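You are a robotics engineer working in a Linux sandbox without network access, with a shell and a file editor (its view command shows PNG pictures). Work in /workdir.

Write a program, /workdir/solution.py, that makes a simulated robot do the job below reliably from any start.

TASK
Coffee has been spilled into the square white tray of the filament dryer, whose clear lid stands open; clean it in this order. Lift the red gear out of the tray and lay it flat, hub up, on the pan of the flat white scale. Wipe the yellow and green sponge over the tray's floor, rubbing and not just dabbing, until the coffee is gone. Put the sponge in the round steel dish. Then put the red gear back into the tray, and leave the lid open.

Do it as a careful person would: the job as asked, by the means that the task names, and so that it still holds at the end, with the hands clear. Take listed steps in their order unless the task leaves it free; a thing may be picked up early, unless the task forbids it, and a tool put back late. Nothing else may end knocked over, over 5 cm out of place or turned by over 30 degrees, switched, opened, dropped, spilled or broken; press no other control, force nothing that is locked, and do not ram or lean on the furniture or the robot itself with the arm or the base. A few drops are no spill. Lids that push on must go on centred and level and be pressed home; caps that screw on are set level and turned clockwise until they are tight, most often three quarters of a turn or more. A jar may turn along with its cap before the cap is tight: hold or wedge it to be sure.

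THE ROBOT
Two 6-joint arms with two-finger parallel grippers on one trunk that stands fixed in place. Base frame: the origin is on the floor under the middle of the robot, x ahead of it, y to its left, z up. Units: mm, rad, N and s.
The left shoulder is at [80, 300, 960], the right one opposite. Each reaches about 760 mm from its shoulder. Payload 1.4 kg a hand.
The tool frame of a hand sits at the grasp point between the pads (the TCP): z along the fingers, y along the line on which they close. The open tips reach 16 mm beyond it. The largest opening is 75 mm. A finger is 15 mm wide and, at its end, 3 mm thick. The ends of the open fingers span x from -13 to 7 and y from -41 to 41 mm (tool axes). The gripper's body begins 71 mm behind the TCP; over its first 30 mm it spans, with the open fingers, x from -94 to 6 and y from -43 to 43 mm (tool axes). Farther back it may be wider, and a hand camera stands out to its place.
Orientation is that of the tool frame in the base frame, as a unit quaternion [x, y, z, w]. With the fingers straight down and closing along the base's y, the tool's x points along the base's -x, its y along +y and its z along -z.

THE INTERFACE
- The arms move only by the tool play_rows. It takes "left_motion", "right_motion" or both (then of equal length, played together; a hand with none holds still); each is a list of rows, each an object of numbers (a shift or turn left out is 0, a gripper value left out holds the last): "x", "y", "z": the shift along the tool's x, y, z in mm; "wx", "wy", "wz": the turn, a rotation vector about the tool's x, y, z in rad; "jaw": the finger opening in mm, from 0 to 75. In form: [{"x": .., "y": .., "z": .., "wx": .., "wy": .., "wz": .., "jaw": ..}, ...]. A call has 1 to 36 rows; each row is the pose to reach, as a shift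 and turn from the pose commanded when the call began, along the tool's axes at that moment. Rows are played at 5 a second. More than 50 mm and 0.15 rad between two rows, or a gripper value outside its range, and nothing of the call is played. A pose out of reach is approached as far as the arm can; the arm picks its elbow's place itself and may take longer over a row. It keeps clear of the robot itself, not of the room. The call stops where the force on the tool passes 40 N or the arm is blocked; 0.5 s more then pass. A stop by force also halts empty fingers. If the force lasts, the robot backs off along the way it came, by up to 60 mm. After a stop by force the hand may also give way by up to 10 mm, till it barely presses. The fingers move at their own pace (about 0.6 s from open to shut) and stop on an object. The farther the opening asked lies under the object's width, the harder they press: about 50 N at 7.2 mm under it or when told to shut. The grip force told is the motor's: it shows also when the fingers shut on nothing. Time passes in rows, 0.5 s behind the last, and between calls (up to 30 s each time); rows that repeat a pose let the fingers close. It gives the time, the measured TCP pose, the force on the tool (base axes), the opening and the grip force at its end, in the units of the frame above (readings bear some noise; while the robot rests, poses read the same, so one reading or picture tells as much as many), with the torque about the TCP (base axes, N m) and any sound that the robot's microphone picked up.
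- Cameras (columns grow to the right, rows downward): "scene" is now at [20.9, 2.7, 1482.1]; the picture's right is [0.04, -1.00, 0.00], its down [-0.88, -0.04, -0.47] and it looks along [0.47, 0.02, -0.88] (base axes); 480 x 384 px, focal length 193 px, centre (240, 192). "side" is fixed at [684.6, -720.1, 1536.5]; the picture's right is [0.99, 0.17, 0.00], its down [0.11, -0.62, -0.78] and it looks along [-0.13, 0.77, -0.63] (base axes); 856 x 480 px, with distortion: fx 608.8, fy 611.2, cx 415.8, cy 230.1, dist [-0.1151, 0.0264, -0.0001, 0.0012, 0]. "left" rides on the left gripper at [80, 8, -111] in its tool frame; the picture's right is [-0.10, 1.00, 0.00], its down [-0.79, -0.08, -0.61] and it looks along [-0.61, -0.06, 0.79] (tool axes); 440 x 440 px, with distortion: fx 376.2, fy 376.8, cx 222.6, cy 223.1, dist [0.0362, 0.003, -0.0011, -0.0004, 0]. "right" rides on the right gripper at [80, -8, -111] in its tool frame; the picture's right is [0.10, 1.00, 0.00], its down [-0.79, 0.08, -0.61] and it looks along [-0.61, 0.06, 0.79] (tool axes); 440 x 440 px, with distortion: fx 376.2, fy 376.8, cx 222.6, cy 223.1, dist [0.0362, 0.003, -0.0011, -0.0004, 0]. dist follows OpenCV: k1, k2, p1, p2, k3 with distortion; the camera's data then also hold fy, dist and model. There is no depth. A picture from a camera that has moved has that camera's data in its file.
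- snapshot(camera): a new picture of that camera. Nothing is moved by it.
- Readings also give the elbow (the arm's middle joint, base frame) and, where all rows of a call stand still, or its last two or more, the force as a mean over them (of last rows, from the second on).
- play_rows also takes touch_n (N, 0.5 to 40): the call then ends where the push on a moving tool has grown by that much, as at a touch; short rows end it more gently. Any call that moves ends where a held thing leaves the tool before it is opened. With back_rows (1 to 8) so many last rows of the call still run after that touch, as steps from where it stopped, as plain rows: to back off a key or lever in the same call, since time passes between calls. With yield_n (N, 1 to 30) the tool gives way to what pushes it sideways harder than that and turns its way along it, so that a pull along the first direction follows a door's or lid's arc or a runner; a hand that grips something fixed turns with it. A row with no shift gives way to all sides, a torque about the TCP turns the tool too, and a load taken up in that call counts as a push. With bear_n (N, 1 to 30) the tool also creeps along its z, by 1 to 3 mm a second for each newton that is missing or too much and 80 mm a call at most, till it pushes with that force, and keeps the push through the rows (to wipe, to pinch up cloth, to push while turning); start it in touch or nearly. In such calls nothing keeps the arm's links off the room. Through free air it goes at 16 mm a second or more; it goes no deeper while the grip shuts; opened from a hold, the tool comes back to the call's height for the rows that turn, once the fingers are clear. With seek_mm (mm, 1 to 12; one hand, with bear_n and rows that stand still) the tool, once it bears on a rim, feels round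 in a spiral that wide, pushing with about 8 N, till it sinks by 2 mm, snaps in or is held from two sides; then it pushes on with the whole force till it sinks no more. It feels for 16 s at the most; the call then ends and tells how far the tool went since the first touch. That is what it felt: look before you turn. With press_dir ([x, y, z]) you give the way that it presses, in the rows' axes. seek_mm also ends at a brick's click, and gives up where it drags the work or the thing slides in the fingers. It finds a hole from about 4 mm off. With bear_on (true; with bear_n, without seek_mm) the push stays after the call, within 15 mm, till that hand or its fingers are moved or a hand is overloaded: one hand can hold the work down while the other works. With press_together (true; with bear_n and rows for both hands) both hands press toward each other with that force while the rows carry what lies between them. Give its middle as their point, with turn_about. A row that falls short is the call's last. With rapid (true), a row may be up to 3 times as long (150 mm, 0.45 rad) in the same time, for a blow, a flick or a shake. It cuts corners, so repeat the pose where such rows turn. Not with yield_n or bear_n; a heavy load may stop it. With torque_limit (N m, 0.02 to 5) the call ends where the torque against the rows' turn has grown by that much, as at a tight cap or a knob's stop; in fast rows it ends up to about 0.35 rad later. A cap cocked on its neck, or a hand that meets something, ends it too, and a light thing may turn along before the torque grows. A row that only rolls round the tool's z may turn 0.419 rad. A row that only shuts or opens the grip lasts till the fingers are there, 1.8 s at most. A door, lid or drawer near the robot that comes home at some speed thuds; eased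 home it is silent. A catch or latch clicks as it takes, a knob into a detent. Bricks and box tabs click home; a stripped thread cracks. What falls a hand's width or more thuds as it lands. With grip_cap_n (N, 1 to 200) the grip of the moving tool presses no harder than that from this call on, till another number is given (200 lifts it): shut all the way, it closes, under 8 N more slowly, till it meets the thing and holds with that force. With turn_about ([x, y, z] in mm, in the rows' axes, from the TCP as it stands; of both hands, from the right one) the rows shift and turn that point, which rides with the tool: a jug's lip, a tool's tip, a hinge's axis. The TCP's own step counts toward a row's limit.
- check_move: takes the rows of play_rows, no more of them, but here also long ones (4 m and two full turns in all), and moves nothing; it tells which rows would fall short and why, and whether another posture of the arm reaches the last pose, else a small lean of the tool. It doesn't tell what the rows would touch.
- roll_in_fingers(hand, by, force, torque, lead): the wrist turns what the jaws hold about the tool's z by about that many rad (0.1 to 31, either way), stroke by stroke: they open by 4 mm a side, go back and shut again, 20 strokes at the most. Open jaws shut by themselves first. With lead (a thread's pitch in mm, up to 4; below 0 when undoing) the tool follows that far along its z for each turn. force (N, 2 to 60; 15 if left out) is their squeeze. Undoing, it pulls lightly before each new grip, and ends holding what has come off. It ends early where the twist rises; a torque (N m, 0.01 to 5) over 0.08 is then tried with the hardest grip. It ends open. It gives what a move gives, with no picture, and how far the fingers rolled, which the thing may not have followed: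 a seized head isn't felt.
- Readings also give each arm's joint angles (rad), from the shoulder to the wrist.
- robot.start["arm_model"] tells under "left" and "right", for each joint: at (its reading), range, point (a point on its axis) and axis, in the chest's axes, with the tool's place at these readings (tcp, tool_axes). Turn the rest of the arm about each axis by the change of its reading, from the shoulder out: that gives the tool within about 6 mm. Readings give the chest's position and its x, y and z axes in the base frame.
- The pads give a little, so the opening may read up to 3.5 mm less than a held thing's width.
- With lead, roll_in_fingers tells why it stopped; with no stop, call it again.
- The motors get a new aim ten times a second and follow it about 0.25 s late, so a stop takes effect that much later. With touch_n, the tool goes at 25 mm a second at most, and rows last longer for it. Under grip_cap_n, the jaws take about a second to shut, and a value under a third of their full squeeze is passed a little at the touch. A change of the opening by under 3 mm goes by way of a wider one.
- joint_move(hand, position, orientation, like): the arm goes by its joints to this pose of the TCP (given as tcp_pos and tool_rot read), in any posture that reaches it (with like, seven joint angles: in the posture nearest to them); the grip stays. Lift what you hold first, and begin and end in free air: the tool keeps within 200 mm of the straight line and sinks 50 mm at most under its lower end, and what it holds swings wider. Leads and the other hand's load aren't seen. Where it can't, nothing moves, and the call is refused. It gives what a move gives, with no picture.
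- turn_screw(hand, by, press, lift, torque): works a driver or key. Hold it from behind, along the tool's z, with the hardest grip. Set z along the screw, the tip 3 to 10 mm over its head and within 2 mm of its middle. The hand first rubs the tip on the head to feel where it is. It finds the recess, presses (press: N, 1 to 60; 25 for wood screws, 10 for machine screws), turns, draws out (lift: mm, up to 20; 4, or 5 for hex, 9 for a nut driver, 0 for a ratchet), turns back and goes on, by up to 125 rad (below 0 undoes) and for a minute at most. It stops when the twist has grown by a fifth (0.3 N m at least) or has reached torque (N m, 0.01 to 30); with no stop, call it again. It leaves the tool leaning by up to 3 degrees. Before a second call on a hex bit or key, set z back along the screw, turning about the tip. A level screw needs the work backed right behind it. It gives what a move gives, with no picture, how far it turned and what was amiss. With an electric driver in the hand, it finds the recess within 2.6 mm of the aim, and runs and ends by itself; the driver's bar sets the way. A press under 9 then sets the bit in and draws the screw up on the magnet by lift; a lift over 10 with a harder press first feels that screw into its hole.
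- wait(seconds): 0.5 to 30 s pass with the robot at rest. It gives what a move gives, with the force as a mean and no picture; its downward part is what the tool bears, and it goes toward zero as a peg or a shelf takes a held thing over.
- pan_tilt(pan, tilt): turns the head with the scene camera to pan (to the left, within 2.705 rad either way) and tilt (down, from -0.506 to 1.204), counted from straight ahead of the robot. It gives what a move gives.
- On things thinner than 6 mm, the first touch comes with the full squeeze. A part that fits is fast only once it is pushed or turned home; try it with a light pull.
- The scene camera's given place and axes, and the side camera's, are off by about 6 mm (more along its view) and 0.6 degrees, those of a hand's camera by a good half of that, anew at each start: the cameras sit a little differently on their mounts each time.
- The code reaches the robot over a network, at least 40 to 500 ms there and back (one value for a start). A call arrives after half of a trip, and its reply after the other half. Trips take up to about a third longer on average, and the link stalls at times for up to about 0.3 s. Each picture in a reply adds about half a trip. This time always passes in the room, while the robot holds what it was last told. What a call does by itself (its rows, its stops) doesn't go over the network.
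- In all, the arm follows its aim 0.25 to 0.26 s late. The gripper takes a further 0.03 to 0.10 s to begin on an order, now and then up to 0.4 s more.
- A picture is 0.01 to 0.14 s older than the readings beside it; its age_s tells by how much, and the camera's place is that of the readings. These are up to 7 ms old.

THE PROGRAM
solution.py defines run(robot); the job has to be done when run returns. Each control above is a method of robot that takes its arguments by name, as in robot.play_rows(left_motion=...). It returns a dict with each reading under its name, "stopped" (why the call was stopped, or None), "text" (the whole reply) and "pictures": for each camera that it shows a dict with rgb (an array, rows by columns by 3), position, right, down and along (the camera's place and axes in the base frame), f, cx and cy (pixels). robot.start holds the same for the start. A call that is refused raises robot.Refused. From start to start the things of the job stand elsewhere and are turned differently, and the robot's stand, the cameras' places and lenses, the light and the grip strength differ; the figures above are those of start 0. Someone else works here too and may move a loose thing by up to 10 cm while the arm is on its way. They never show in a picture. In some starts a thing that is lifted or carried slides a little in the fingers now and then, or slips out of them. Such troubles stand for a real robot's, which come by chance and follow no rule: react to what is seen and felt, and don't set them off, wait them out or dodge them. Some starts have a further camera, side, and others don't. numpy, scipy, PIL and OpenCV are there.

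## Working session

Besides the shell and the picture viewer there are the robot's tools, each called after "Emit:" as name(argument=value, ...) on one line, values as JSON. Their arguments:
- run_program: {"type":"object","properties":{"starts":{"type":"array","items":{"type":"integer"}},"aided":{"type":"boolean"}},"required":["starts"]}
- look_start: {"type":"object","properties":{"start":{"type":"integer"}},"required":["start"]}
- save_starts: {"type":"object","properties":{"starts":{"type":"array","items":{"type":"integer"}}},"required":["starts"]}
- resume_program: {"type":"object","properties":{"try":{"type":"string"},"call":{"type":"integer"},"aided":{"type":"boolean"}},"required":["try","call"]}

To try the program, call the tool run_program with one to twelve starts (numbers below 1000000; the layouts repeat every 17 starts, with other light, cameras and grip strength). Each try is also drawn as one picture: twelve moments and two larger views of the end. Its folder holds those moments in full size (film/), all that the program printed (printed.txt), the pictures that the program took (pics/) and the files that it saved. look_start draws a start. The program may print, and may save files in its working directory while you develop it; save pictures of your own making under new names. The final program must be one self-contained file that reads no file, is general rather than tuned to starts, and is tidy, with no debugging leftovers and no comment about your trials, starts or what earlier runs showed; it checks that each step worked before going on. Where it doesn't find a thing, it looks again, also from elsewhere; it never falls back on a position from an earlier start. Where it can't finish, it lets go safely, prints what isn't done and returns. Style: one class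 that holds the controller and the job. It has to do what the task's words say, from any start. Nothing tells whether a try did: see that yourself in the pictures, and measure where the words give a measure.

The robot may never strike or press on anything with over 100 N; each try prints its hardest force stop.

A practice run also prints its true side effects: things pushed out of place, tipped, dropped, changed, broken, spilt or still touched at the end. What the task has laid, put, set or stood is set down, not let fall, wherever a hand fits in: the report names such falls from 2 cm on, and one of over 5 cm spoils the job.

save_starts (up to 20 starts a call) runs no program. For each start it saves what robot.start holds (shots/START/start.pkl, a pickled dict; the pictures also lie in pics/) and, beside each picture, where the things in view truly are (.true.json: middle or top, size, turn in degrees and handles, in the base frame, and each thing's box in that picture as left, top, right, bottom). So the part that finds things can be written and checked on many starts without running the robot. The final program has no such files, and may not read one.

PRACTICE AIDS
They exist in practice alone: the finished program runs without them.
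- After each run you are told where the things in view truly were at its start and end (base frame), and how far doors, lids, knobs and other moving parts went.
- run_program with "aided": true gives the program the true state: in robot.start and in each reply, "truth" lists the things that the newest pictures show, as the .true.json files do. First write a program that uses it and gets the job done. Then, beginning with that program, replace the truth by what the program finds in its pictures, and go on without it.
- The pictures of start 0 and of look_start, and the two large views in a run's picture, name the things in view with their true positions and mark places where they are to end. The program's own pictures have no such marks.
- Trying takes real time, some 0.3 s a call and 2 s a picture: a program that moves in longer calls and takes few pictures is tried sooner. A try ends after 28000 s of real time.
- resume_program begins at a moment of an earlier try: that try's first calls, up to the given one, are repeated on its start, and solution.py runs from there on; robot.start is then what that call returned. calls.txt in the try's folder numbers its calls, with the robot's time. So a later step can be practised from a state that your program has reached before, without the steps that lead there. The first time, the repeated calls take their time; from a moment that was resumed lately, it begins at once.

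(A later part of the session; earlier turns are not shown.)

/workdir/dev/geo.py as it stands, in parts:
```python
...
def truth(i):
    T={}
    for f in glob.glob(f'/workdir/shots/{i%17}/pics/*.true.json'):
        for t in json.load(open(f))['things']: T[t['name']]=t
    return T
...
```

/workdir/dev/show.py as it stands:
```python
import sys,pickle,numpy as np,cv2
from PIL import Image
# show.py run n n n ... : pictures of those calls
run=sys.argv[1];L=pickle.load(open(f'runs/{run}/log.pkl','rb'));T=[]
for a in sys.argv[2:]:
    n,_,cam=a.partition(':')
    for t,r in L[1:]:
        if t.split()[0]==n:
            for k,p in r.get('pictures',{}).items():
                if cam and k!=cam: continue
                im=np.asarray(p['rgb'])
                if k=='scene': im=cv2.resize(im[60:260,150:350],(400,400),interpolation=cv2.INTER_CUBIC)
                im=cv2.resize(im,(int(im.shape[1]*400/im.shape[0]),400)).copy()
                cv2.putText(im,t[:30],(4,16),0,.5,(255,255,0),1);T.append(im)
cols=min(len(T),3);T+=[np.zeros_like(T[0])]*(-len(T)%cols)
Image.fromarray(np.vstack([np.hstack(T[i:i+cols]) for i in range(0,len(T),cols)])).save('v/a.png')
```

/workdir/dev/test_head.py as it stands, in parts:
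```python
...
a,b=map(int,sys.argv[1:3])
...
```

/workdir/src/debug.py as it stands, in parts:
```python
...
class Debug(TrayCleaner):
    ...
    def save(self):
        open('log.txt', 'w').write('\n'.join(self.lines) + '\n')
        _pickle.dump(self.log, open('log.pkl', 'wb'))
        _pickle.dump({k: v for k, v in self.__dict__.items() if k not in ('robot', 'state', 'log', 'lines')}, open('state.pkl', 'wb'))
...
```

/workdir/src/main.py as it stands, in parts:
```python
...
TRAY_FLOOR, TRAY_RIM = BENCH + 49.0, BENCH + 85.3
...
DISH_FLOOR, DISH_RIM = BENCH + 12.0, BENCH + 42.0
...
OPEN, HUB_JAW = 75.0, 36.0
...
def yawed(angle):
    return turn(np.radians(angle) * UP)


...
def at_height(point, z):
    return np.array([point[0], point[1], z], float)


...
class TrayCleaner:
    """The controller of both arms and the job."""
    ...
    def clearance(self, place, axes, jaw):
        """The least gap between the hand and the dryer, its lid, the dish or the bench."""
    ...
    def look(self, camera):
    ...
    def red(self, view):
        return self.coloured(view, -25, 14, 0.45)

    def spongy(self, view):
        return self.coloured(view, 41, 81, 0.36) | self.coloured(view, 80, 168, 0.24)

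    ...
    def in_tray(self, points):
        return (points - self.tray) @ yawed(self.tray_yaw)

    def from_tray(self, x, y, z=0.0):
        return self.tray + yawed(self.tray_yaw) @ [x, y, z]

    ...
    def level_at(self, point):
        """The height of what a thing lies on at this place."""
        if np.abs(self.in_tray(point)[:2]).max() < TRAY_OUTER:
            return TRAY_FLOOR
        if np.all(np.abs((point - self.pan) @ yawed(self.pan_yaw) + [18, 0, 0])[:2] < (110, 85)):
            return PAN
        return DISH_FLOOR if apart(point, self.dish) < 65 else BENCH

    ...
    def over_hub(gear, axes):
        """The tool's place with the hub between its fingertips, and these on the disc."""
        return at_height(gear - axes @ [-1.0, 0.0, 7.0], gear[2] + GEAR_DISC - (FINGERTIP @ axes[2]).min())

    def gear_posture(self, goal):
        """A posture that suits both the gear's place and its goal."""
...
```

Emit:
save_starts(starts=[20021,20022,20023,20024,20025,20026,20027,20028,20029,20030,20031,20032,20033,20034,20035,20036,20037,20038,20039,20040])

```text
shots/20021: start.pkl, pics/000_scene.true.json, pics/000_right.true.json, pics/000_left.true.json, pics/000_side.true.json
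shots/20022: start.pkl, pics/000_scene.true.json, pics/000_right.true.json, pics/000_left.true.json, pics/000_side.true.json
shots/20023: start.pkl, pics/000_scene.true.json, pics/000_right.true.json, pics/000_left.true.json, pics/000_side.true.json
shots/20024: start.pkl, pics/000_scene.true.json, pics/000_right.true.json, pics/000_left.true.json, pics/000_side.true.json
shots/20025: start.pkl, pics/000_scene.true.json, pics/000_right.true.json, pics/000_left.true.json, pics/000_side.true.json
shots/20026: start.pkl, pics/000_scene.true.json, pics/000_right.true.json, pics/000_left.true.json, pics/000_side.true.json
shots/20027: start.pkl, pics/000_scene.true.json, pics/000_right.true.json, pics/000_left.true.json, pics/000_side.true.json
shots/20028: start.pkl, pics/000_scene.true.json, pics/000_right.true.json, pics/000_left.true.json, pics/000_side.true.json
shots/20029: start.pkl, pics/000_scene.true.json, pics/000_right.true.json, pics/000_left.true.json, pics/000_side.true.json
shots/20030: start.pkl, pics/000_scene.true.json, pics/000_right.true.json, pics/000_left.true.json, pics/000_side.true.json
shots/20031: start.pkl, pics/000_scene.true.json, pics/000_right.true.json, pics/000_left.true.json, pics/000_side.true.json
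shots/20032: start.pkl, pics/000_scene.true.json, pics/000_right.true.json, pics/000_left.true.json, pics/000_side.true.json
shots/20033: start.pkl, pics/000_scene.true.json, pics/000_right.true.json, pics/000_left.true.json, pics/000_side.true.json
shots/20034: start.pkl, pics/000_scene.true.json, pics/000_right.true.json, pics/000_left.true.json, pics/000_side.true.json
shots/20035: start.pkl, pics/000_scene.true.json, pics/000_right.true.json, pics/000_left.true.json, pics/000_side.true.json
shots/20036: start.pkl, pics/000_scene.true.json, pics/000_right.true.json, pics/000_left.true.json, pics/000_side.true.json
shots/20037: start.pkl, pics/000_scene.true.json, pics/000_right.true.json, pics/000_left.true.json, pics/000_side.true.json
shots/20038: start.pkl, pics/000_scene.true.json, pics/000_right.true.json, pics/000_left.true.json, pics/000_side.true.json
shots/20039: start.pkl, pics/000_scene.true.json, pics/000_right.true.json, pics/000_left.true.json, pics/000_side.true.json
shots/20040: start.pkl, pics/000_scene.true.json, pics/000_right.true.json, pics/000_left.true.json, pics/000_side.true.json
```

```bash
cd /workdir && cat > dev/heads.py <<'EOF'
import sys,pickle,numpy as np,cv2
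from PIL import Image
T=[]
for s in sys.argv[1:]:
    r=pickle.load(open(f'shots/{s}/start.pkl','rb'));im=np.asarray(r['pictures']['scene']['rgb'])
    im=cv2.resize(im[40:280,120:360],(480,480),interpolation=cv2.INTER_CUBIC).copy();cv2.putText(im,s,(4,16),0,.5,(255,255,0),1);T.append(im)
cols=min(len(T),3);T+=[np.zeros_like(T[0])]*(-len(T)%cols)
Image.fromarray(np.vstack([np.hstack(T[i:i+cols]) for i in range(0,len(T),cols)])).save('v/a.png')
EOF
python dev/heads.py 20002 20016 20017 20019 20020 20001; python dev/test_head.py 20021 20040
```

```text
20021 12 tray 6 -43.0 pan 5 44.0 dish 4 gear 3 sponge 5
20022 13 tray 3 -46.0 pan 1 44.0 dish 9 gear 2 sponge 6
20023 14 tray 5 -44.0 pan 35 223.0 dish 9 gear 4 sponge 7
20024 15 tray 6 -45.0 pan 3 45.0 dish 2 gear 4 sponge 3
20025 16 tray 8 -44.0 pan 2 45.0 dish 3 gear 4 sponge 2
20026 0 tray 6 47.0 pan None None dish 1 gear 5 sponge 5
20027 1 tray 9 -44.0 pan 3 46.0 dish 2 gear 4 sponge 2
20028 2 tray 13 -45.0 pan 4 45.0 dish 2 gear 3 sponge 9
20029 3 tray 6 -45.0 pan 2 45.0 dish 6 gear 2 sponge 1
20030 4 tray 19 -43.0 pan 35 225.0 dish 2 gear 2 sponge 3
20031 5 tray 4 -43.0 pan 1 45.0 dish 6 gear 0 sponge 4
20032 6 tray 6 -45.0 pan 3 45.0 dish 2 gear 2 sponge 2
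20033 7 tray 2 -45.0 pan 2 45.0 dish 5 gear 2 sponge 5
20034 8 tray 1 -46.0 pan 35 224.0 dish 3 gear 2 sponge 2
20035 9 tray 7 -45.0 pan 4 45.0 dish 2 gear 4 sponge 1
20036 10 tray 8 -45.0 pan 0 46.0 dish 2 gear 2 sponge 3
20037 11 no tray 0
20038 12 tray 10 -44.0 pan 39 227.0 dish 5 gear 5 sponge 5
20039 13 tray 7 -45.0 pan 36 225.0 dish 6 gear 2 sponge 5
20040 14 tray 17 -45.0 pan 3 45.0 dish 1 gear 2 sponge 5
```

View /workdir/v/a.png

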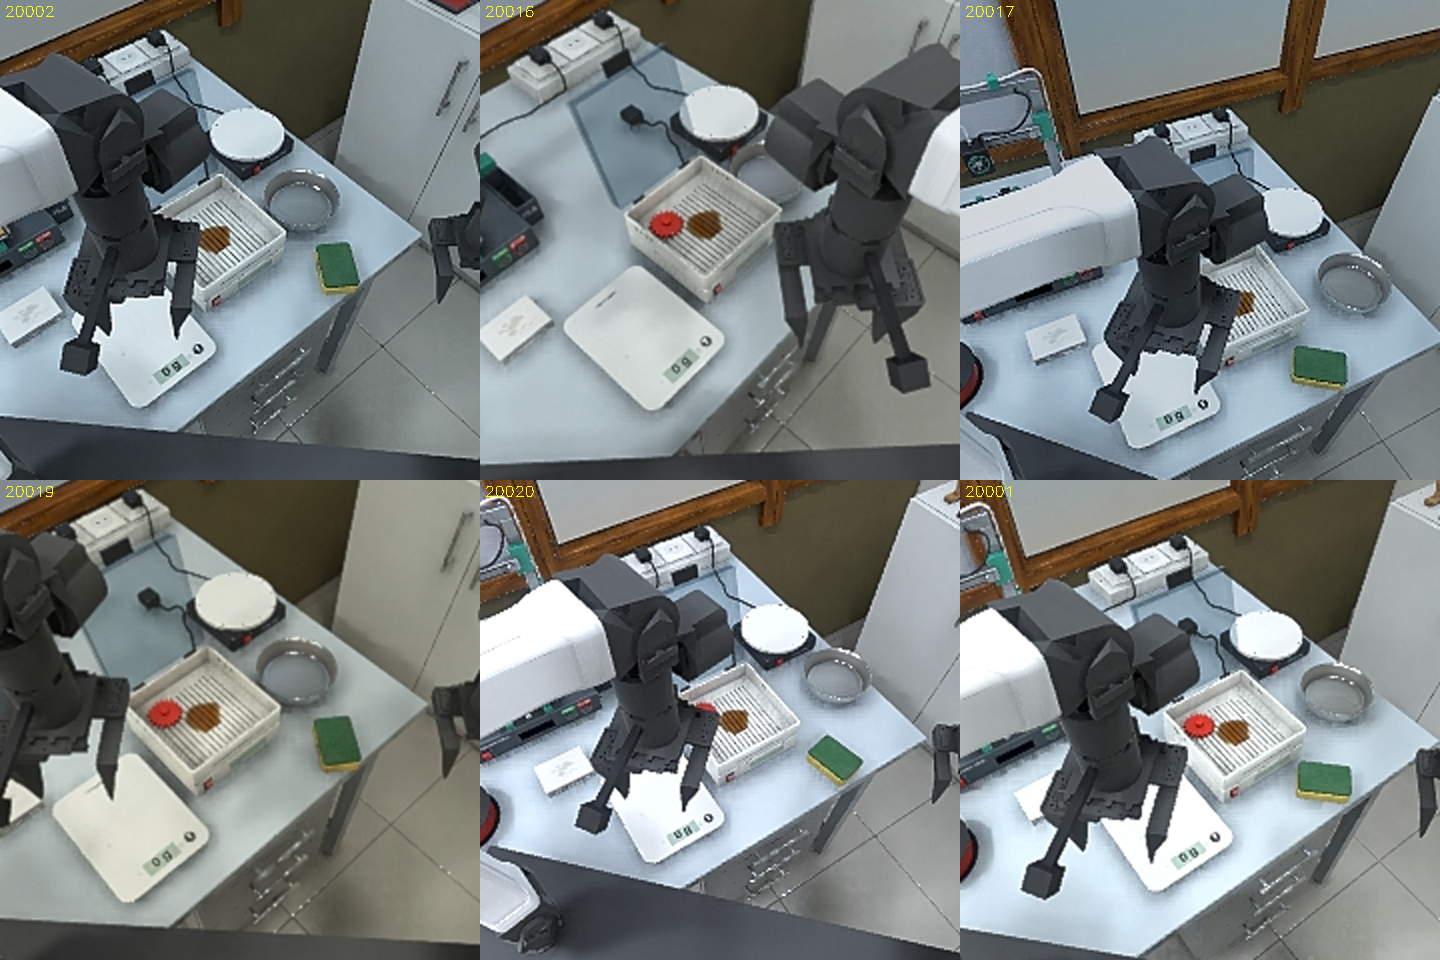

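```bash
cd /workdir && python dev/heads.py 20023 20026 20030 20034 20038 20039
```

```text
(no output)
```

View /workdir/v/a.png

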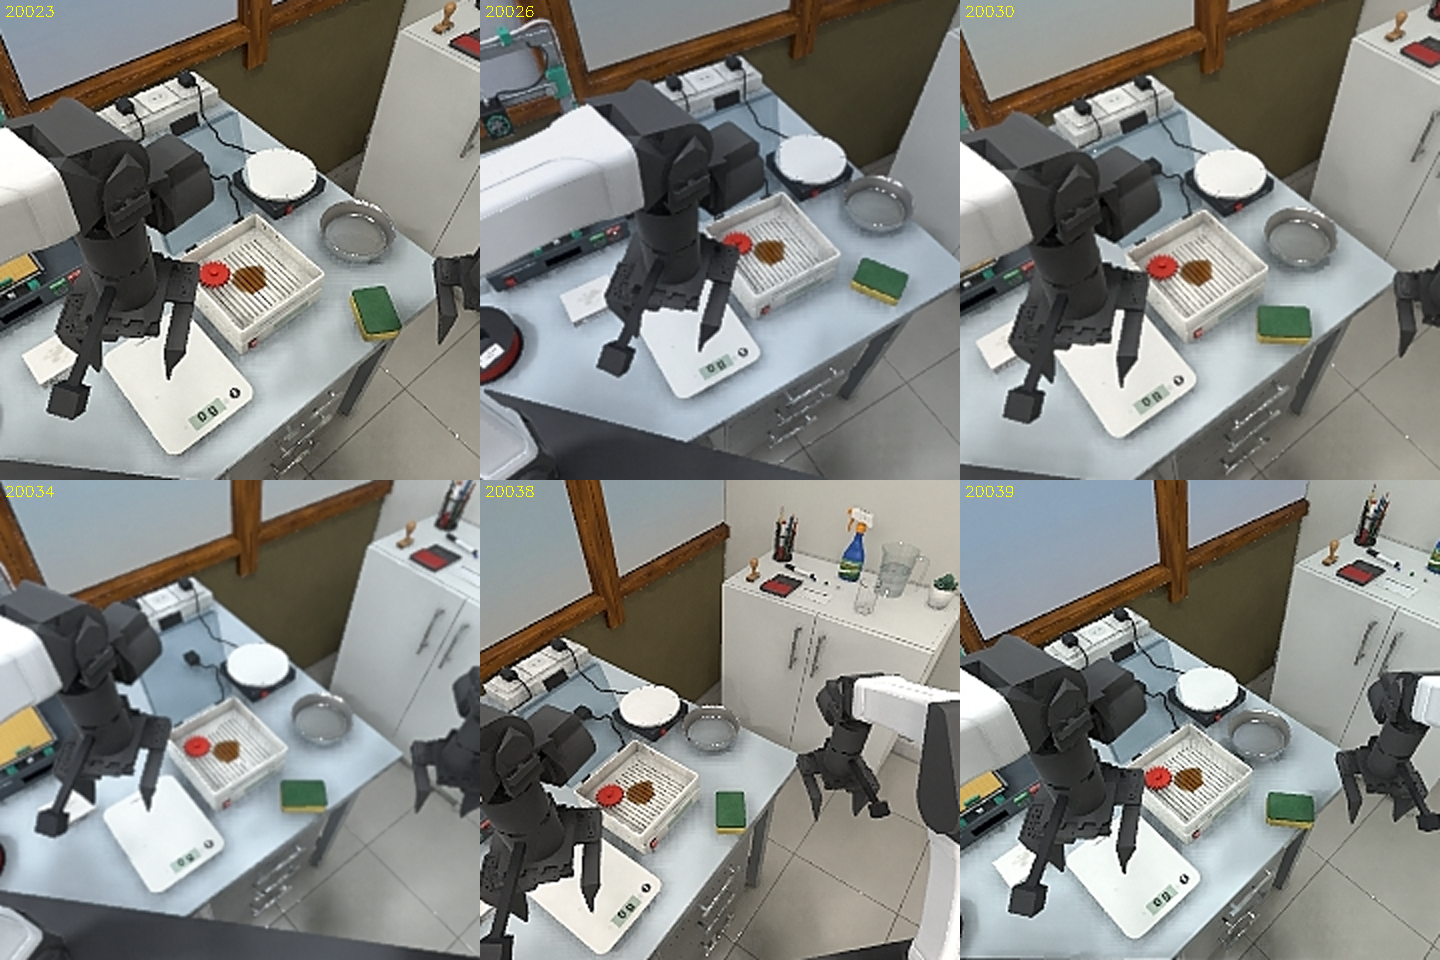

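```bash
cd /workdir && cat > dev/cover.py <<'EOF'
import sys,pickle;sys.path[:0]=['dev','src']
from geo import truth
from main import *
seen=set()
for s in range(17):
    T=truth(s);r=pickle.load(open(f'shots/{s}/start.pkl','rb'))
    c=TrayCleaner(SimpleNamespace(start=r))
    c.tray=np.array(T['dryer chamber']['top'],float);c.tray_yaw=-45.;c.pan=np.array(T['parts scale pan']['top'],float);c.pan_yaw=45.;c.dish=at_height(T['marble dish']['centre'],DISH_FLOOR)
    key=tuple(c.tray.round())
    if key in seen: continue
    seen.add(key)
    g0=at_height(T['printed gear']['centre'],TRAY_FLOOR);home=(g0+c.tray)/2
    print('layout',s,c.tray,'gear in tray',c.in_tray(g0).round(),'chest',r['chest position'])
    rows=[]
    for y in range(60,-61,-20):
        row=''
        for x in range(-60,61,20):
            c.gear=c.from_tray(x,y)
            try: A=c.gear_posture(c.pan);row+=' %2d/%2d'%(np.degrees(np.arccos(-A[2,2])),min(c.clearance(c.over_hub(c.gear,A),A,HUB_JAW),99))
            except RuntimeError: row+='  --  '
        row+='   |'
        for x in range(-120,121,40):
            p=c.pan+yawed(-45)@[x*.8,y*1.6,0];c.gear=at_height(p,c.level_at(p))
            try: A=c.gear_posture(home);row+=' %2d/%2d'%(np.degrees(np.arccos(-A[2,2])),min(c.clearance(c.over_hub(c.gear,A),A,HUB_JAW),99))
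            except RuntimeError: row+='  --  '
        print(row)
EOF
time python dev/cover.py
```

```text
layout 0 [566.  71. 809.] gear in tray [-45.  45.   0.] chest [-0.0, -0.1, 960.0]
 14/ 8 17/ 8 21/ 8 28/ 7 31/ 8 36/ 8 37/ 8   | 20/91 20/91 20/83 20/51 20/21 20/ 9 39/ 7
 14/19 17/25 21/25 26/25 31/24 36/23 37/ 9   | 20/91 20/99 20/95 20/70 20/50 20/21 39/ 7
 12/19 15/37 20/44 24/44 29/44 34/26 37/ 9   | 20/91 20/99 20/99 20/76 20/50 20/21 39/ 7
 12/19 14/38 17/55 21/63 27/48 31/29 36/14   | 20/91 20/99 20/99 20/76 20/50 20/21 39/ 7
 12/19 12/39 15/45 21/44 26/44 29/33 34/19   | 20/91 20/99 20/99 20/76 20/50 20/21 39/ 7
 12/19 12/25 15/25 20/25 24/25 27/25 31/21   | 20/91 20/99 20/99 20/76 20/50 20/21 20/ 9
 12/ 6 12/ 6 14/ 6 17/ 5 21/ 5 30/ 8 34/ 8   | 20/91 20/99 20/99 20/76 20/51 20/27 20/14
layout 1 [530.  35. 809.] gear in tray [-45.  45.   0.] chest [0.0, 0.1, 960.0]
 12/ 6 14/ 8 17/ 8 21/ 8 25/ 8 31/ 8 36/ 8   | 14/94 14/94 14/72 14/40 14/11 20/ 8 39/ 7
 12/19 12/25 17/25 21/25 26/25 29/24 36/14   | 14/94 14/99 14/84 14/60 14/42 14/14 39/ 7
 12/19 12/39 15/45 20/44 24/44 29/33 34/19   | 14/94 14/99 14/87 14/64 14/42 14/14 39/ 7
 12/19 12/39 14/57 17/64 24/53 27/37 31/21   | 14/94 14/99 14/87 14/64 14/42 14/14 39/ 7
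 12/19 12/39 14/45 17/45 21/44 26/38 29/20   | 14/94 14/99 14/87 14/64 14/42 14/14 39/ 7
 12/19 12/25 12/25 15/25 20/25 26/25 29/20   | 14/94 14/99 14/87 14/64 14/42 14/14 21/ 9
 12/ 6 12/ 6 12/ 6 15/ 5 20/ 5 25/ 7 30/ 8   | 14/94 14/99 14/87 14/64 14/42 14/21 14/ 9
layout 2 [495.  71. 809.] gear in tray [-45.  45.   0.] chest [0.1, -0.1, 959.9]
 12/ 6 12/ 6 12/ 6 12/ 6 16/ 8 19/ 8 23/ 8   | 12/94 12/94 12/68 12/37 12/10 20/ 9 39/ 7
 12/19 12/25 12/25 12/25 15/25 20/25 24/18   | 12/94 12/99 12/82 12/58 12/39 12/12 39/ 7
 12/19 12/39 12/45 12/45 14/45 17/33 21/17   | 12/94 12/99 12/83 12/60 12/39 12/12 39/ 7
 12/19 12/39 12/58 12/64 12/47 15/32 20/16   | 12/94 12/99 12/83 12/60 12/39 12/12 39/ 7
 12/19 12/39 12/45 12/45 12/45 15/32 20/16   | 12/94 12/99 12/83 12/60 12/39 12/12 39/ 7
 12/19 12/25 12/25 12/25 12/25 14/25 17/16   | 12/94 12/99 12/83 12/60 12/39 12/12 20/ 9
 12/ 6 12/ 6 12/ 6 12/ 6 12/ 6 14/ 6 17/ 5   | 12/94 12/99 12/83 12/60 12/39 12/20 12/ 9
layout 5 [601.  35. 809.] gear in tray [-45.  45.   0.] chest [-0.0, 0.2, 960.0]
 23/ 8 29/ 8 34/ 8 37/ 8 42/ 8 46/ 7 51/ 5   | 29/66 29/66 29/66 29/66 29/40 29/15 39/ 8
 24/15 29/24 34/24 37/23 42/23 44/10 50/ 4   | 29/66 29/84 29/84 29/84 29/63 29/32 39/ 8
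 21/16 26/32 31/43 36/42 39/28 44/12 45/ 4   | 29/66 29/84 29/84 29/84 29/63 29/32 39/ 8
 20/17 24/33 29/46 34/49 37/31 42/16 48/ 2   | 29/66 29/84 29/84 29/84 29/63 29/32 39/ 8
 17/17 24/33 27/44 31/43 36/34 42/16 45/ 4   | 29/66 29/84 29/84 29/84 29/63 29/32 39/ 8
 17/17 21/25 26/25 29/24 36/24 39/20 48/ 8   | 29/66 29/84 29/84 29/84 29/63 29/32 34/ 8
 15/ 5 20/ 5 25/ 7 31/ 8 36/ 8 42/ 8 48/ 4   | 29/66 29/84 29/84 29/84 29/65 29/38 29/15
layout 6 [636.  71. 809.] gear in tray [-45.  45.   0.] chest [-0.1, 0.1, 960.1]
 30/ 8 36/ 8 39/ 8 44/ 8 48/ 9 51/ 3  --     | 36/50 36/50 36/50 36/50 36/50 36/22 39/ 6
 29/12 36/24 39/23 44/23 48/20 48/ 4  --     | 36/50 36/68 36/68 36/68 36/68 36/36 39/ 6
 27/13 31/27 36/41 42/39 45/23 46/ 7 51/ 2   | 36/50 36/68 36/68 36/68 36/68 36/36 39/ 6
 26/14 29/29 34/42 37/44 44/24 44/10 50/ 2   | 36/50 36/68 36/68 36/68 36/68 36/36 39/ 6
 24/15 27/30 31/43 36/42 42/26 44/12 51/ 7   | 36/50 36/68 36/68 36/68 36/68 36/36 39/ 6
 21/16 26/25 29/24 34/24 39/23 44/12 45/ 4   | 36/50 36/68 36/68 36/68 36/68 36/36 36/ 9
 20/ 5 24/ 5 31/ 8 36/ 8 42/ 8 44/ 8 52/ 6   | 36/50 36/68 36/68 36/68 36/68 36/41 36/15
layout 7 [566.   0. 809.] gear in tray [-45.  45.   0.] chest [-0.2, 0.0, 960.0]
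 19/ 8 23/ 8 29/ 8 34/ 8 37/ 8 42/ 8 51/ 9   | 26/76 26/76 26/76 26/63 26/32 26/13 39/ 7
 20/17 24/25 27/25 34/24 37/23 42/16 45/ 4   | 26/76 26/94 26/94 26/79 26/58 26/27 39/ 7
 17/17 21/34 26/44 31/43 36/34 39/20 45/ 4   | 26/76 26/94 26/94 26/88 26/58 26/27 39/ 7
 15/18 21/34 26/49 29/53 34/38 39/20 44/ 2   | 26/76 26/94 26/94 26/88 26/58 26/27 39/ 7
 15/18 20/35 24/44 27/44 34/38 37/21 39/ 3   | 26/76 26/94 26/94 26/88 26/58 26/27 39/ 7
 14/19 17/25 24/25 27/25 31/24 36/23 39/ 3   | 26/76 26/94 26/94 26/88 26/58 26/27 28/ 9
 14/ 6 17/ 5 21/ 5 27/ 7 34/ 8 37/ 8 39/ 3   | 26/76 26/94 26/94 26/88 26/59 26/34 26/15
layout 8 [530. 106. 809.] gear in tray [-45.  45.   0.] chest [-0.0, -0.1, 960.1]
 12/ 6 12/ 6 14/ 8 16/ 8 19/ 8 23/ 8 29/ 8   | 12/94 12/94 12/67 12/36 12/ 9 20/ 8 39/ 6
 12/19 12/25 12/25 15/25 20/25 24/25 27/19   | 12/94 12/99 12/81 12/57 12/38 12/12 39/ 6
 12/19 12/39 12/45 14/45 17/45 21/36 26/18   | 12/94 12/99 12/82 12/59 12/38 12/12 39/ 6
 12/19 12/39 12/58 12/64 15/51 20/35 24/18   | 12/94 12/99 12/82 12/59 12/38 12/12 39/ 6
 12/19 12/39 12/45 12/45 14/45 17/33 24/18   | 12/94 12/99 12/82 12/59 12/38 12/12 39/ 6
 12/19 12/25 12/25 12/25 12/25 17/25 21/17   | 12/94 12/99 12/82 12/59 12/38 12/12 20/ 8
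 12/ 6 12/ 6 12/ 6 12/ 6 12/ 6 15/ 5 20/ 5   | 12/94 12/99 12/82 12/59 12/39 12/19 12/ 9
real	1m17.456s
user	1m16.302s
sys	0m0.217s
```

```bash
cd /workdir && for r in 411 413; do echo == $r; awk '/DROPPED right/{f=1} f' runs/016_start$r/log.txt | cut -c1-175 | head -48; done
```

```text
== 411
    DROPPED right [666.4,-61.1,899.4]
98 172.7s r let_go<wipe to [666.,-61.,899.] d 0.00 err [0.,0.,0.] 0.00 F [-2.7,-1.6,-0.6] jaw 0.00 0.00 bend 0.77 
    grip 99 75.00 74.90 0.10 [665.4,-61.6,898.8] 
100 178.2s r park<let_go to [316.,-347.,941.] d 452.00 err [-1.7,-1.3,2.6] 0.70 F [4.1,0.4,0.4] jaw 74.90 0.00 bend 1.61 
101 snap scene find<nearest
    find sponge [710.2,-9.,760.]
102 182.5s r size_up_sponge<take_sponge to [596.,-60.,890.] d 406.00 err [2.8,-1.9,-5.9] 0.50 F [-6.2,-4.,-0.6] jaw 74.90 0.10 bend 0.93 
103 snap right size_up_sponge<take_sponge
    measure [672.8,-3.7,796.2] [86.6,27.4,27.7] 0.44 tool [-14.1,23.8,126.3]
    measure [684.2,3.,786.8] [88.8,21.1,37.1] 0.44 tool [-18.2,25.4,141.9]
104 186.3s r size_up_sponge<take_sponge to [635.,-135.,890.] d 82.00 err [-0.1,0.1,-3.8] 0.90 F [-6.9,0.,0.7] jaw 74.90 0.00 bend 0.90 
105 snap right size_up_sponge<take_sponge
    measure [672.5,-19.4,789.7] [85.8,26.2,27.3] 0.43 tool [9.2,26.5,152.9]
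    measure [675.1,-5.5,788.4] [81.8,20.1,20.6] 0.43 tool [2.6,31.5,164.4]
106 190.9s r size_up_sponge<take_sponge to [565.,19.,890.] d 169.00 err [-0.1,0.,-1.5] 0.70 F [-5.,-5.8,0.3] jaw 74.90 0.10 bend 0.90 
107 snap right size_up_sponge<take_sponge
    measure None
    measure None
    grip 108 75.00 74.90 0.10 [564.8,19.1,888.8] 
109 196.1s r park<let_go to [316.,-347.,941.] d 445.00 err [0.6,3.8,4.9] 1.20 F [0.3,1.,-0.3] jaw 74.90 0.00 bend 1.58 
110 snap scene find<nearest
    find sponge [710.,-9.3,760.]
111 200.5s r size_up_sponge<take_sponge to [595.,-61.,890.] d 400.00 err [-0.4,-2.4,-2.6] 0.80 F [-6.5,-3.2,-0.8] jaw 74.90 0.10 bend 0.93 
112 snap right size_up_sponge<take_sponge
    measure [673.2,-3.9,795.8] [86.8,27.5,27.9] 0.50 tool [-15.6,23.,131.3]
    measure [687.6,4.1,783.3] [98.9,-34.3,88.2] 0.50 tool [-20.3,24.7,151.3]
113 204.5s r size_up_sponge<take_sponge to [634.,-135.,890.] d 83.00 err [-2.3,-1.,-1.7] 0.70 F [-9.5,0.6,-1.3] jaw 74.90 0.00 bend 0.93 
114 snap right size_up_sponge<take_sponge
    measure [673.7,-18.3,789.3] [85.8,26.7,27.7] 0.43 tool [9.8,24.6,157.5]
    measure [721.2,32.2,779.3] [68.4,51.2,33.8] 0.43 tool [-21.6,10.,218.5]
115 209.3s r size_up_sponge<take_sponge to [565.,19.,890.] d 169.00 err [1.2,0.5,1.5] 1.00 F [-4.8,-4.6,-0.1] jaw 74.90 0.10 bend 0.88 
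116 snap right size_up_sponge<take_sponge
    measure None
    measure None
    grip 117 75.00 74.90 0.00 [565.8,19.3,891.8] 
118 214.5s r park<let_go to [316.,-347.,941.] d 445.00 err [-0.2,0.9,7.4] 1.10 F [-3.6,1.2,-1.8] jaw 74.90 0.00 bend 1.58 
119 snap scene find<nearest
    find sponge [710.2,-9.,760.]
120 218.9s r size_up_sponge<take_sponge to [596.,-60.,890.] d 404.00 err [2.4,-0.6,-4.8] 0.80 F [-6.4,-3.2,-0.8] jaw 74.90 0.00 bend 0.91 
121 snap right size_up_sponge<take_sponge
    measure [673.8,-3.4,795.4] [87.2,28.1,28.4] 0.54 tool [-14.5,22.3,128.2]
    measure [688.5,4.9,781.3] [-14.1,101.9,-93.8] 0.56 tool [-18.6,24.,149.8]
122 222.9s r size_up_sponge<take_sponge to [635.,-135.,890.] d 83.00 err [-1.2,-1.7,-2.7] 0.70 F [-8.8,0.1,-0.4] jaw 74.90 0.10 bend 0.92 
123 snap right size_up_sponge<take_sponge
    measure [672.8,-18.6,789.8] [85.9,25.9,27.] 0.42 tool [9.1,27.,155.8]
    measure [676.6,-6.9,788.1] [81.7,22.6,23.6] 0.42 tool [3.5,29.7,166.5]
124 227.8s r size_up_sponge<take_sponge to [565.,19.,890.] d 170.00 err [-0.7,0.1,0.5] 0.90 F [-5.5,-5.1,0.4] jaw 74.90 0.00 bend 0.90 
125 snap right size_up_sponge<take_sponge
== 413
    DROPPED right [719.1,-103.6,897.4]
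79 133.9s r let_go<wipe to [719.,-104.,897.] d 0.00 err [0.,-0.1,0.] 0.00 F [-2.5,-1.4,0.6] jaw 0.00 0.00 bend 0.69 
    grip 80 75.00 74.90 0.10 [719.1,-103.7,897.3] 
81 139.1s r park<let_go to [320.,-348.,946.] d 470.00 err [-1.6,0.,-1.5] 0.50 F [0.3,-0.7,0.] jaw 74.90 0.10 bend 1.60 
82 snap scene find<nearest
    find sponge [779.9,-96.,772.]
83 143.3s r size_up_sponge<take_sponge to [646.,-134.,890.] d 394.00 err [0.3,-0.5,-6.2] 0.70 F [-6.4,-2.1,0.6] jaw 74.90 0.10 bend 1.04 
84 snap right size_up_sponge<take_sponge
    measure [772.1,-81.,826.3] [79.9,48.7,50.7] 0.32 tool [-46.8,18.1,139.9]
    measure [794.1,-79.5,824.2] [-43.7,-55.8,45.8] 0.58 tool [-59.6,13.6,157.5]
85 147.1s r size_up_sponge<take_sponge to [681.,-217.,890.] d 90.00 err [1.8,-1.3,-1.4] 0.20 F [-7.4,-0.1,0.5] jaw 74.90 0.00 bend 0.97 
86 snap right size_up_sponge<take_sponge
    measure [841.2,-180.8,797.9] [88.1,21.6,19.1] 0.39 tool [29.9,-99.,155.1]
    measure [758.2,-97.8,813.1] [31.3,24.1,-3.2] 0.75 tool [11.5,17.8,159.8]
    best_pose None
    grip 87 36.00 35.50 0.00 [286.3,321.2,960.8] 
    grip 88 75.00 74.90 0.10 [683.1,-218.7,888.9] 
89 155.3s r park<let_go to [320.,-348.,946.] d 389.00 err [-0.9,1.3,3.6] 0.20 F [4.1,0.3,-1.5] jaw 74.90 0.10 bend 1.58 
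```

```bash
cd /workdir && grep -n -B8 -A3 "set_down True rest 10" runs/015_start1108/log.txt | cut -c1-190; grep -n -B8 -A3 "set_down True rest 8" runs/015_start1117/log.txt | cut -c1-190; grep -h "snap right" runs/015_start1108/log.txt runs/015_start1117/log.txt; grep -h -A2 "grip .* 0 4" runs/015_start1108/log.txt runs/015_start1117/log.txt | cut -c1-170
```

```text
127-    best_pose 3.01 [737.8,-138.6,795.2] head 13.46 tilt 52.00 gap 10.05 bend 0.55
128-85 snap scene lay_sponge
129-    spot_dish [750.,-140.1,772.]
130-86 snap right set_down<lay_sponge
131-87 160.5s r set_down<lay_sponge to [738.,-139.,811.] d 90.00 err [0.1,1.3,2.1] 0.30 F [-10.3,-3.4,0.7] jaw 38.70 6.70 bend 0.54 
132-88 162.5s r touch_down<set_down to [738.,-139.,795.] d 18.00 err [3.8,1.5,10.2] 1.20 F [-14.8,-3.,4.7] jaw 39.10 7.10 bend 0.54 
133-89 snap right set_down<lay_sponge
134-90 snap scene set_down<lay_sponge
135:    set_down True rest 10.22
136-91 165.0s r let_go<lay_sponge to [742.,-137.,805.] d 0.00 err [1.2,0.3,2.1] 0.40 F [-8.9,-2.6,1.5] jaw 38.70 7.20 bend 0.54 
137-    grip 92 75.00 74.80 0.10 [741.9,-136.8,807.1] 
138-93 169.0s r rise<park to [742.,-137.,890.] d 83.00 err [1.2,0.1,2.4] 0.50 F [6.9,2.6,-0.2] jaw 74.80 0.10 bend 0.48 
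118-    best_pose 12.57 [744.,-136.8,799.3] head 13.45 tilt 58.00 gap 6.51 bend 0.54
119-80 snap scene lay_sponge
120-    spot_dish [762.1,-133.6,772.]
121-81 snap right set_down<lay_sponge
122-82 141.0s r set_down<lay_sponge to [744.,-137.,815.] d 81.00 err [0.3,0.7,1.1] 0.30 F [-14.,-3.4,2.2] jaw 39.80 7.50 bend 0.53 
123-83 142.9s r touch_down<set_down to [744.,-137.,799.] d 17.00 err [2.2,1.1,8.8] 1.00 F [-3.6,-1.4,2.7] jaw 39.90 7.00 bend 0.54 
124-84 snap right set_down<lay_sponge
125-85 snap scene set_down<lay_sponge
126:    set_down True rest 8.82
127-86 145.1s r let_go<lay_sponge to [746.,-136.,808.] d 0.00 err [1.1,0.5,0.7] 0.50 F [0.,-0.4,1.3] jaw 39.90 7.70 bend 0.55 
128-    grip 87 75.00 75.00 0.00 [746.7,-135.2,808.1] 
129-88 149.1s r rise<park to [747.,-135.,890.] d 82.00 err [0.2,0.2,-2.2] 0.50 F [5.6,2.1,-1.6] jaw 75.00 0.00 bend 0.50 
6 snap right survey
8 snap right survey
52 snap right register<wipe
56 snap right size_up_sponge<take_sponge
59 snap right take_sponge<wipe
61 snap right take_sponge<wipe
86 snap right set_down<lay_sponge
89 snap right set_down<lay_sponge
6 snap right survey
8 snap right survey
47 snap right register<wipe
51 snap right size_up_sponge<take_sponge
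54 snap right take_sponge<wipe
56 snap right take_sponge<wipe
81 snap right set_down<lay_sponge
84 snap right set_down<lay_sponge
    grip 64 0 41.80 7.00 [568.5,-180.1,785.6] 
65 110.6s r rise<carry to [569.,-180.,901.] d 115.00 err [0.5,-0.6,1.] 0.10 F [-0.6,0.9,-2.9] jaw 39.00 7.00 bend 1.41 
66 113.5s r carry<rub to [567.,58.,901.] d 239.00 err [-0.9,0.5,-0.3] 0.30 F [-7.2,-6.7,-1.2] jaw 39.00 7.10 bend 0.81 
--
    grip 61 0 43.10 7.00 [488.1,-128.5,784.9] 
62 98.5s r rise<carry to [488.,-129.,899.] d 114.00 err [1.1,-0.4,1.8] 0.10 F [-0.4,-0.4,-2.4] jaw 39.90 6.50 bend 1.61 
63 101.2s r carry<rub to [556.,51.,899.] d 192.00 err [-0.,0.1,-0.9] 0.40 F [-5.6,-5.2,-0.7] jaw 39.90 6.60 bend 0.90 
```

```bash
cd /workdir && python dev/show.py 015_start1108 61 86 89 90 && cp v/a.png v/b.png && python dev/show.py 015_start1117 56 81 84 85 && python -c "
from PIL import Image
import numpy as np
a,b=[np.asarray(Image.open(f'v/{n}.png')) for n in 'ba']
row=lambda x:np.hstack([x[:400],x[400:,:400]])
Image.fromarray(np.vstack([row(a),row(b)])).save('v/a.png')"
```

```text
(no output)
```

View /workdir/v/a.png

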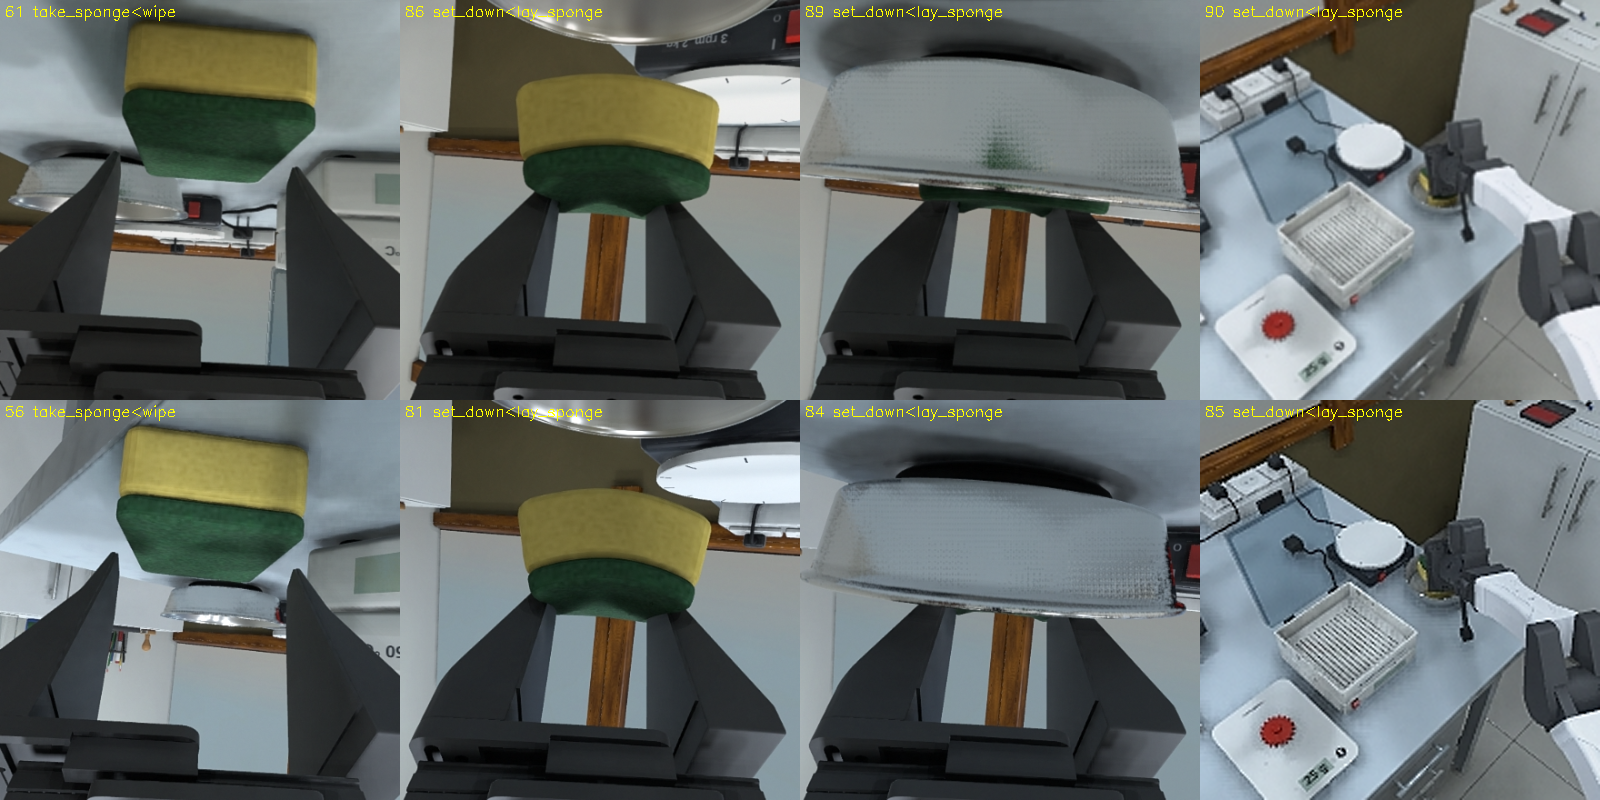

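```bash
cd /workdir && cat > dev/test_masks.py <<'EOF'
import sys,pickle,json,glob,os;sys.path[:0]=['dev','src']
from main import *
from PIL import Image
class Fake:
    def __init__(s,st): s.start=st
    def snapshot(s,camera): return dict(pictures={camera:s.start['pictures'][camera]})
tiles=[]
for d in sorted(glob.glob('shots/2????')):
    r=pickle.load(open(d+'/start.pkl','rb'));c=TrayCleaner(Fake(r))
    for cam in ('left','right'):
        f=f'{d}/pics/000_{cam}.true.json'
        for t in json.load(open(f))['things']:
            if t['name'] in('sponge','printed gear'):
                l,tp,ri,b=map(int,t['box'])
                if min(ri-l,b-tp)<30: continue
                v=c.look(cam);m=c.spongy(v) if t['name']=='sponge' else c.red(v)
                sl=np.s_[max(tp-8,0):b+8,max(l-8,0):ri+8]
                im=np.asarray(r['pictures'][cam]['rgb']).copy();e=cv2.morphologyEx(m.astype(np.uint8),cv2.MORPH_GRADIENT,np.ones((2,2),np.uint8))>0;im[e]=(255,0,255) if t['name']=='sponge' else (0,255,255)
                im=cv2.resize(im[sl],(150,150));cv2.putText(im,d[-2:]+cam[0],(2,12),0,.45,(255,255,0),1);tiles.append(im)
print(len(tiles));tiles+=[np.zeros_like(tiles[0])]*(-len(tiles)%9)
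Image.fromarray(np.vstack([np.hstack(tiles[i:i+9]) for i in range(0,len(tiles),9)])).save('v/a.png')
EOF
python dev/test_masks.py; for r in runs/01[245]_*; do grep -B1 -E "^    grip [0-9]+ 0 (3[5-9]|4|5)" $r/log.txt | grep take_sponge | sed -E 's/.*err \[([^]]*)\].*/\1/' ; done | tr '\n' ' '
```

```text
-0.9,-1.1,-0.7 0.1,-0.3,0.7 -0.1,0.3,-0.4 -1.8,1.,0.4 -0.2,0.6,-0.6 -1.5,0.3,0. -1.3,0.3,-1.1 0.6,-1.2,0.2 -0.6,-0.2,-0.4 0.3,-2.6,0.1 0.5,-1.1,0.5 0.8,-1.3,0.7 -1.8,-0.5,-0.8 -0.7,-1.8,-0.2 0.7,0.5,2.5 -2.5,-0.2,-2.3 0.6,-0.1,0.1 -0.2,-0.3,0.1 0.1,-0.2,0.3 -1.8,-1.6,-2.5 0.7,-1.4,0.6 -1.4,-0.7,-1.3 -0.3,1.9,-0. -0.9,0.2,-1.8 0.6,0.,-1.1 Traceback (most recent call last):
  File "/workdir/dev/test_masks.py", line 14, in <module>
    l,tp,ri,b=map(int,t['box'])
                      ~^^^^^^^
KeyError: 'box'
```

View /workdir/v/a.png

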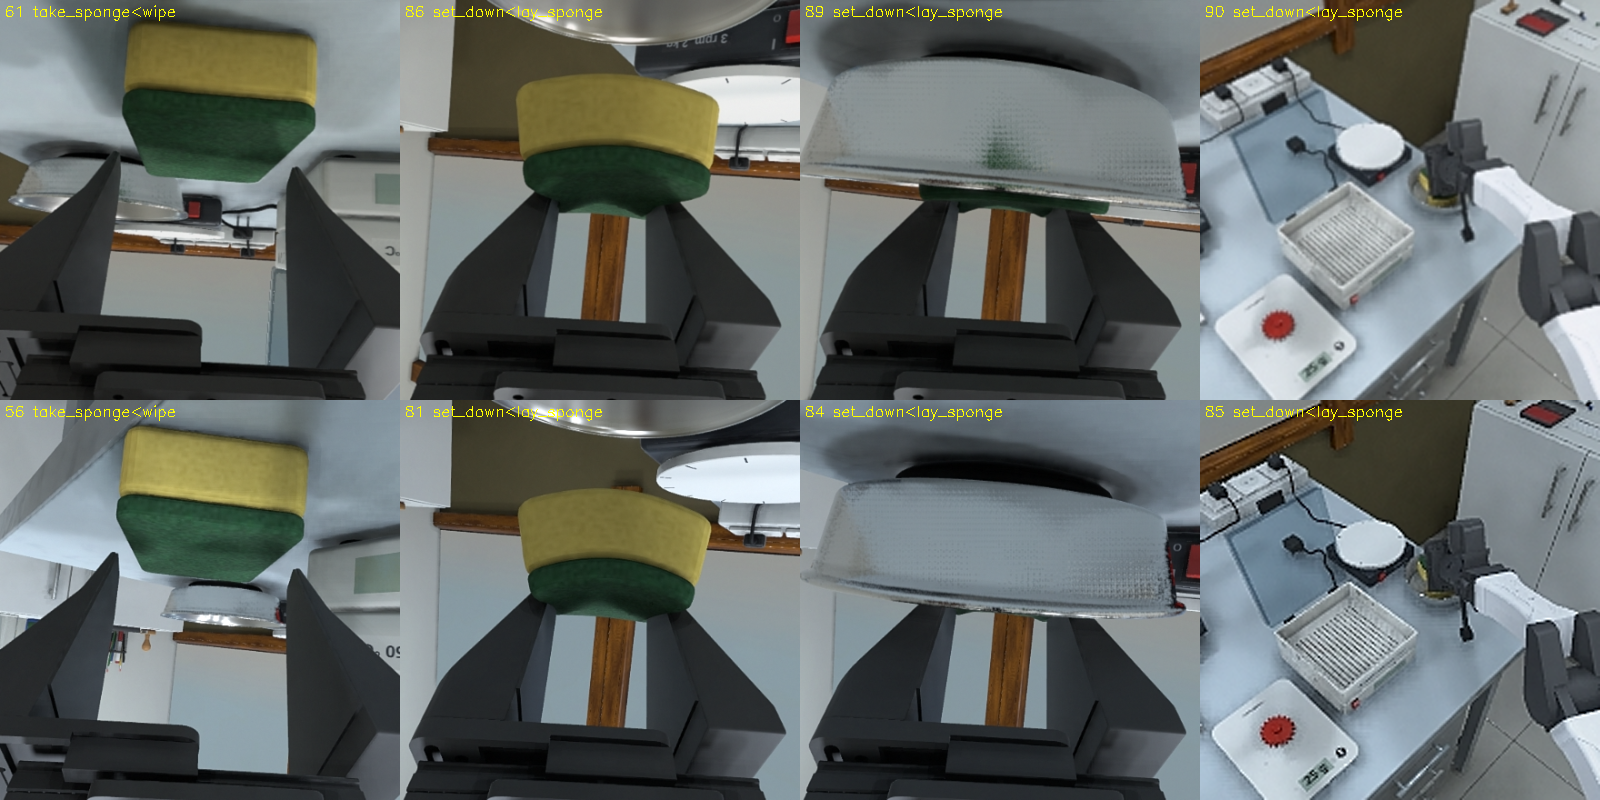

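```bash
cd /workdir && python -c "
import json;t=json.load(open('shots/20001/pics/000_left.true.json'));print(t['things'][0].keys())"; K=$(python -c "
import json;t=json.load(open('shots/20001/pics/000_left.true.json'));print([k for k in t['things'][0] if 'box' in k or 'pix' in k][0])"); sed -i "s/t\['box'\]/t['$K']/" dev/test_masks.py && python dev/test_masks.py
```

```text
dict_keys(['name', 'centre', 'size', 'yaw', 'tilt', 'foot_top_z', 'box'])Traceback (most recent call last):
  File "/workdir/dev/test_masks.py", line 14, in <module>
    l,tp,ri,b=map(int,t['box'])
                      ~^^^^^^^
KeyError: 'box'
```

View /workdir/v/a.png

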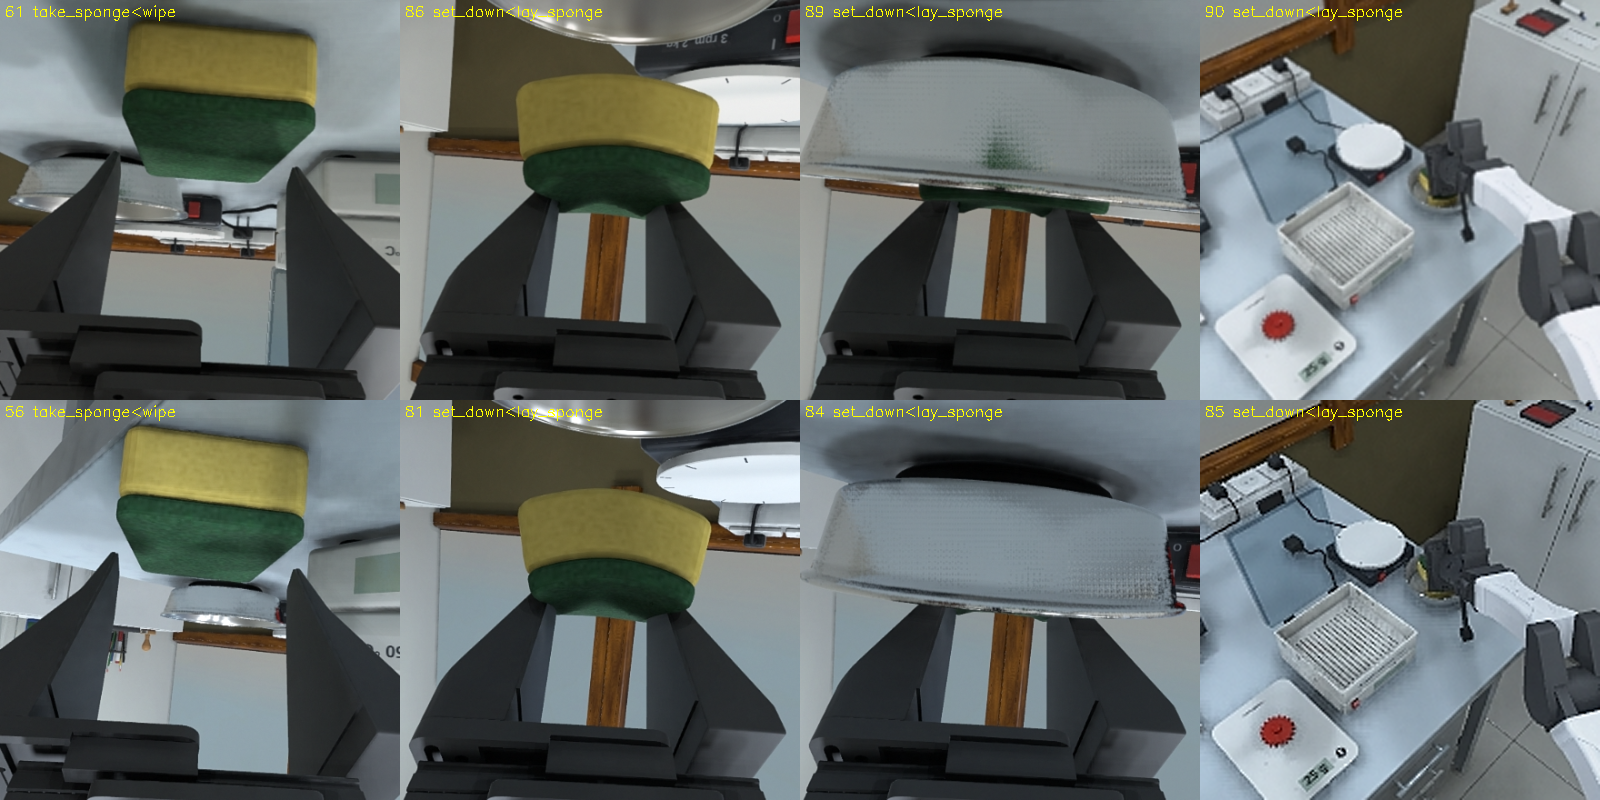

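```bash
cd /workdir && sed -i "s/if t\['name'\] in('sponge','printed gear'):/if t['name'] in('sponge','printed gear') and 'box' in t:/" dev/test_masks.py && rm v/a.png && python dev/test_masks.py
```

```text
58
```

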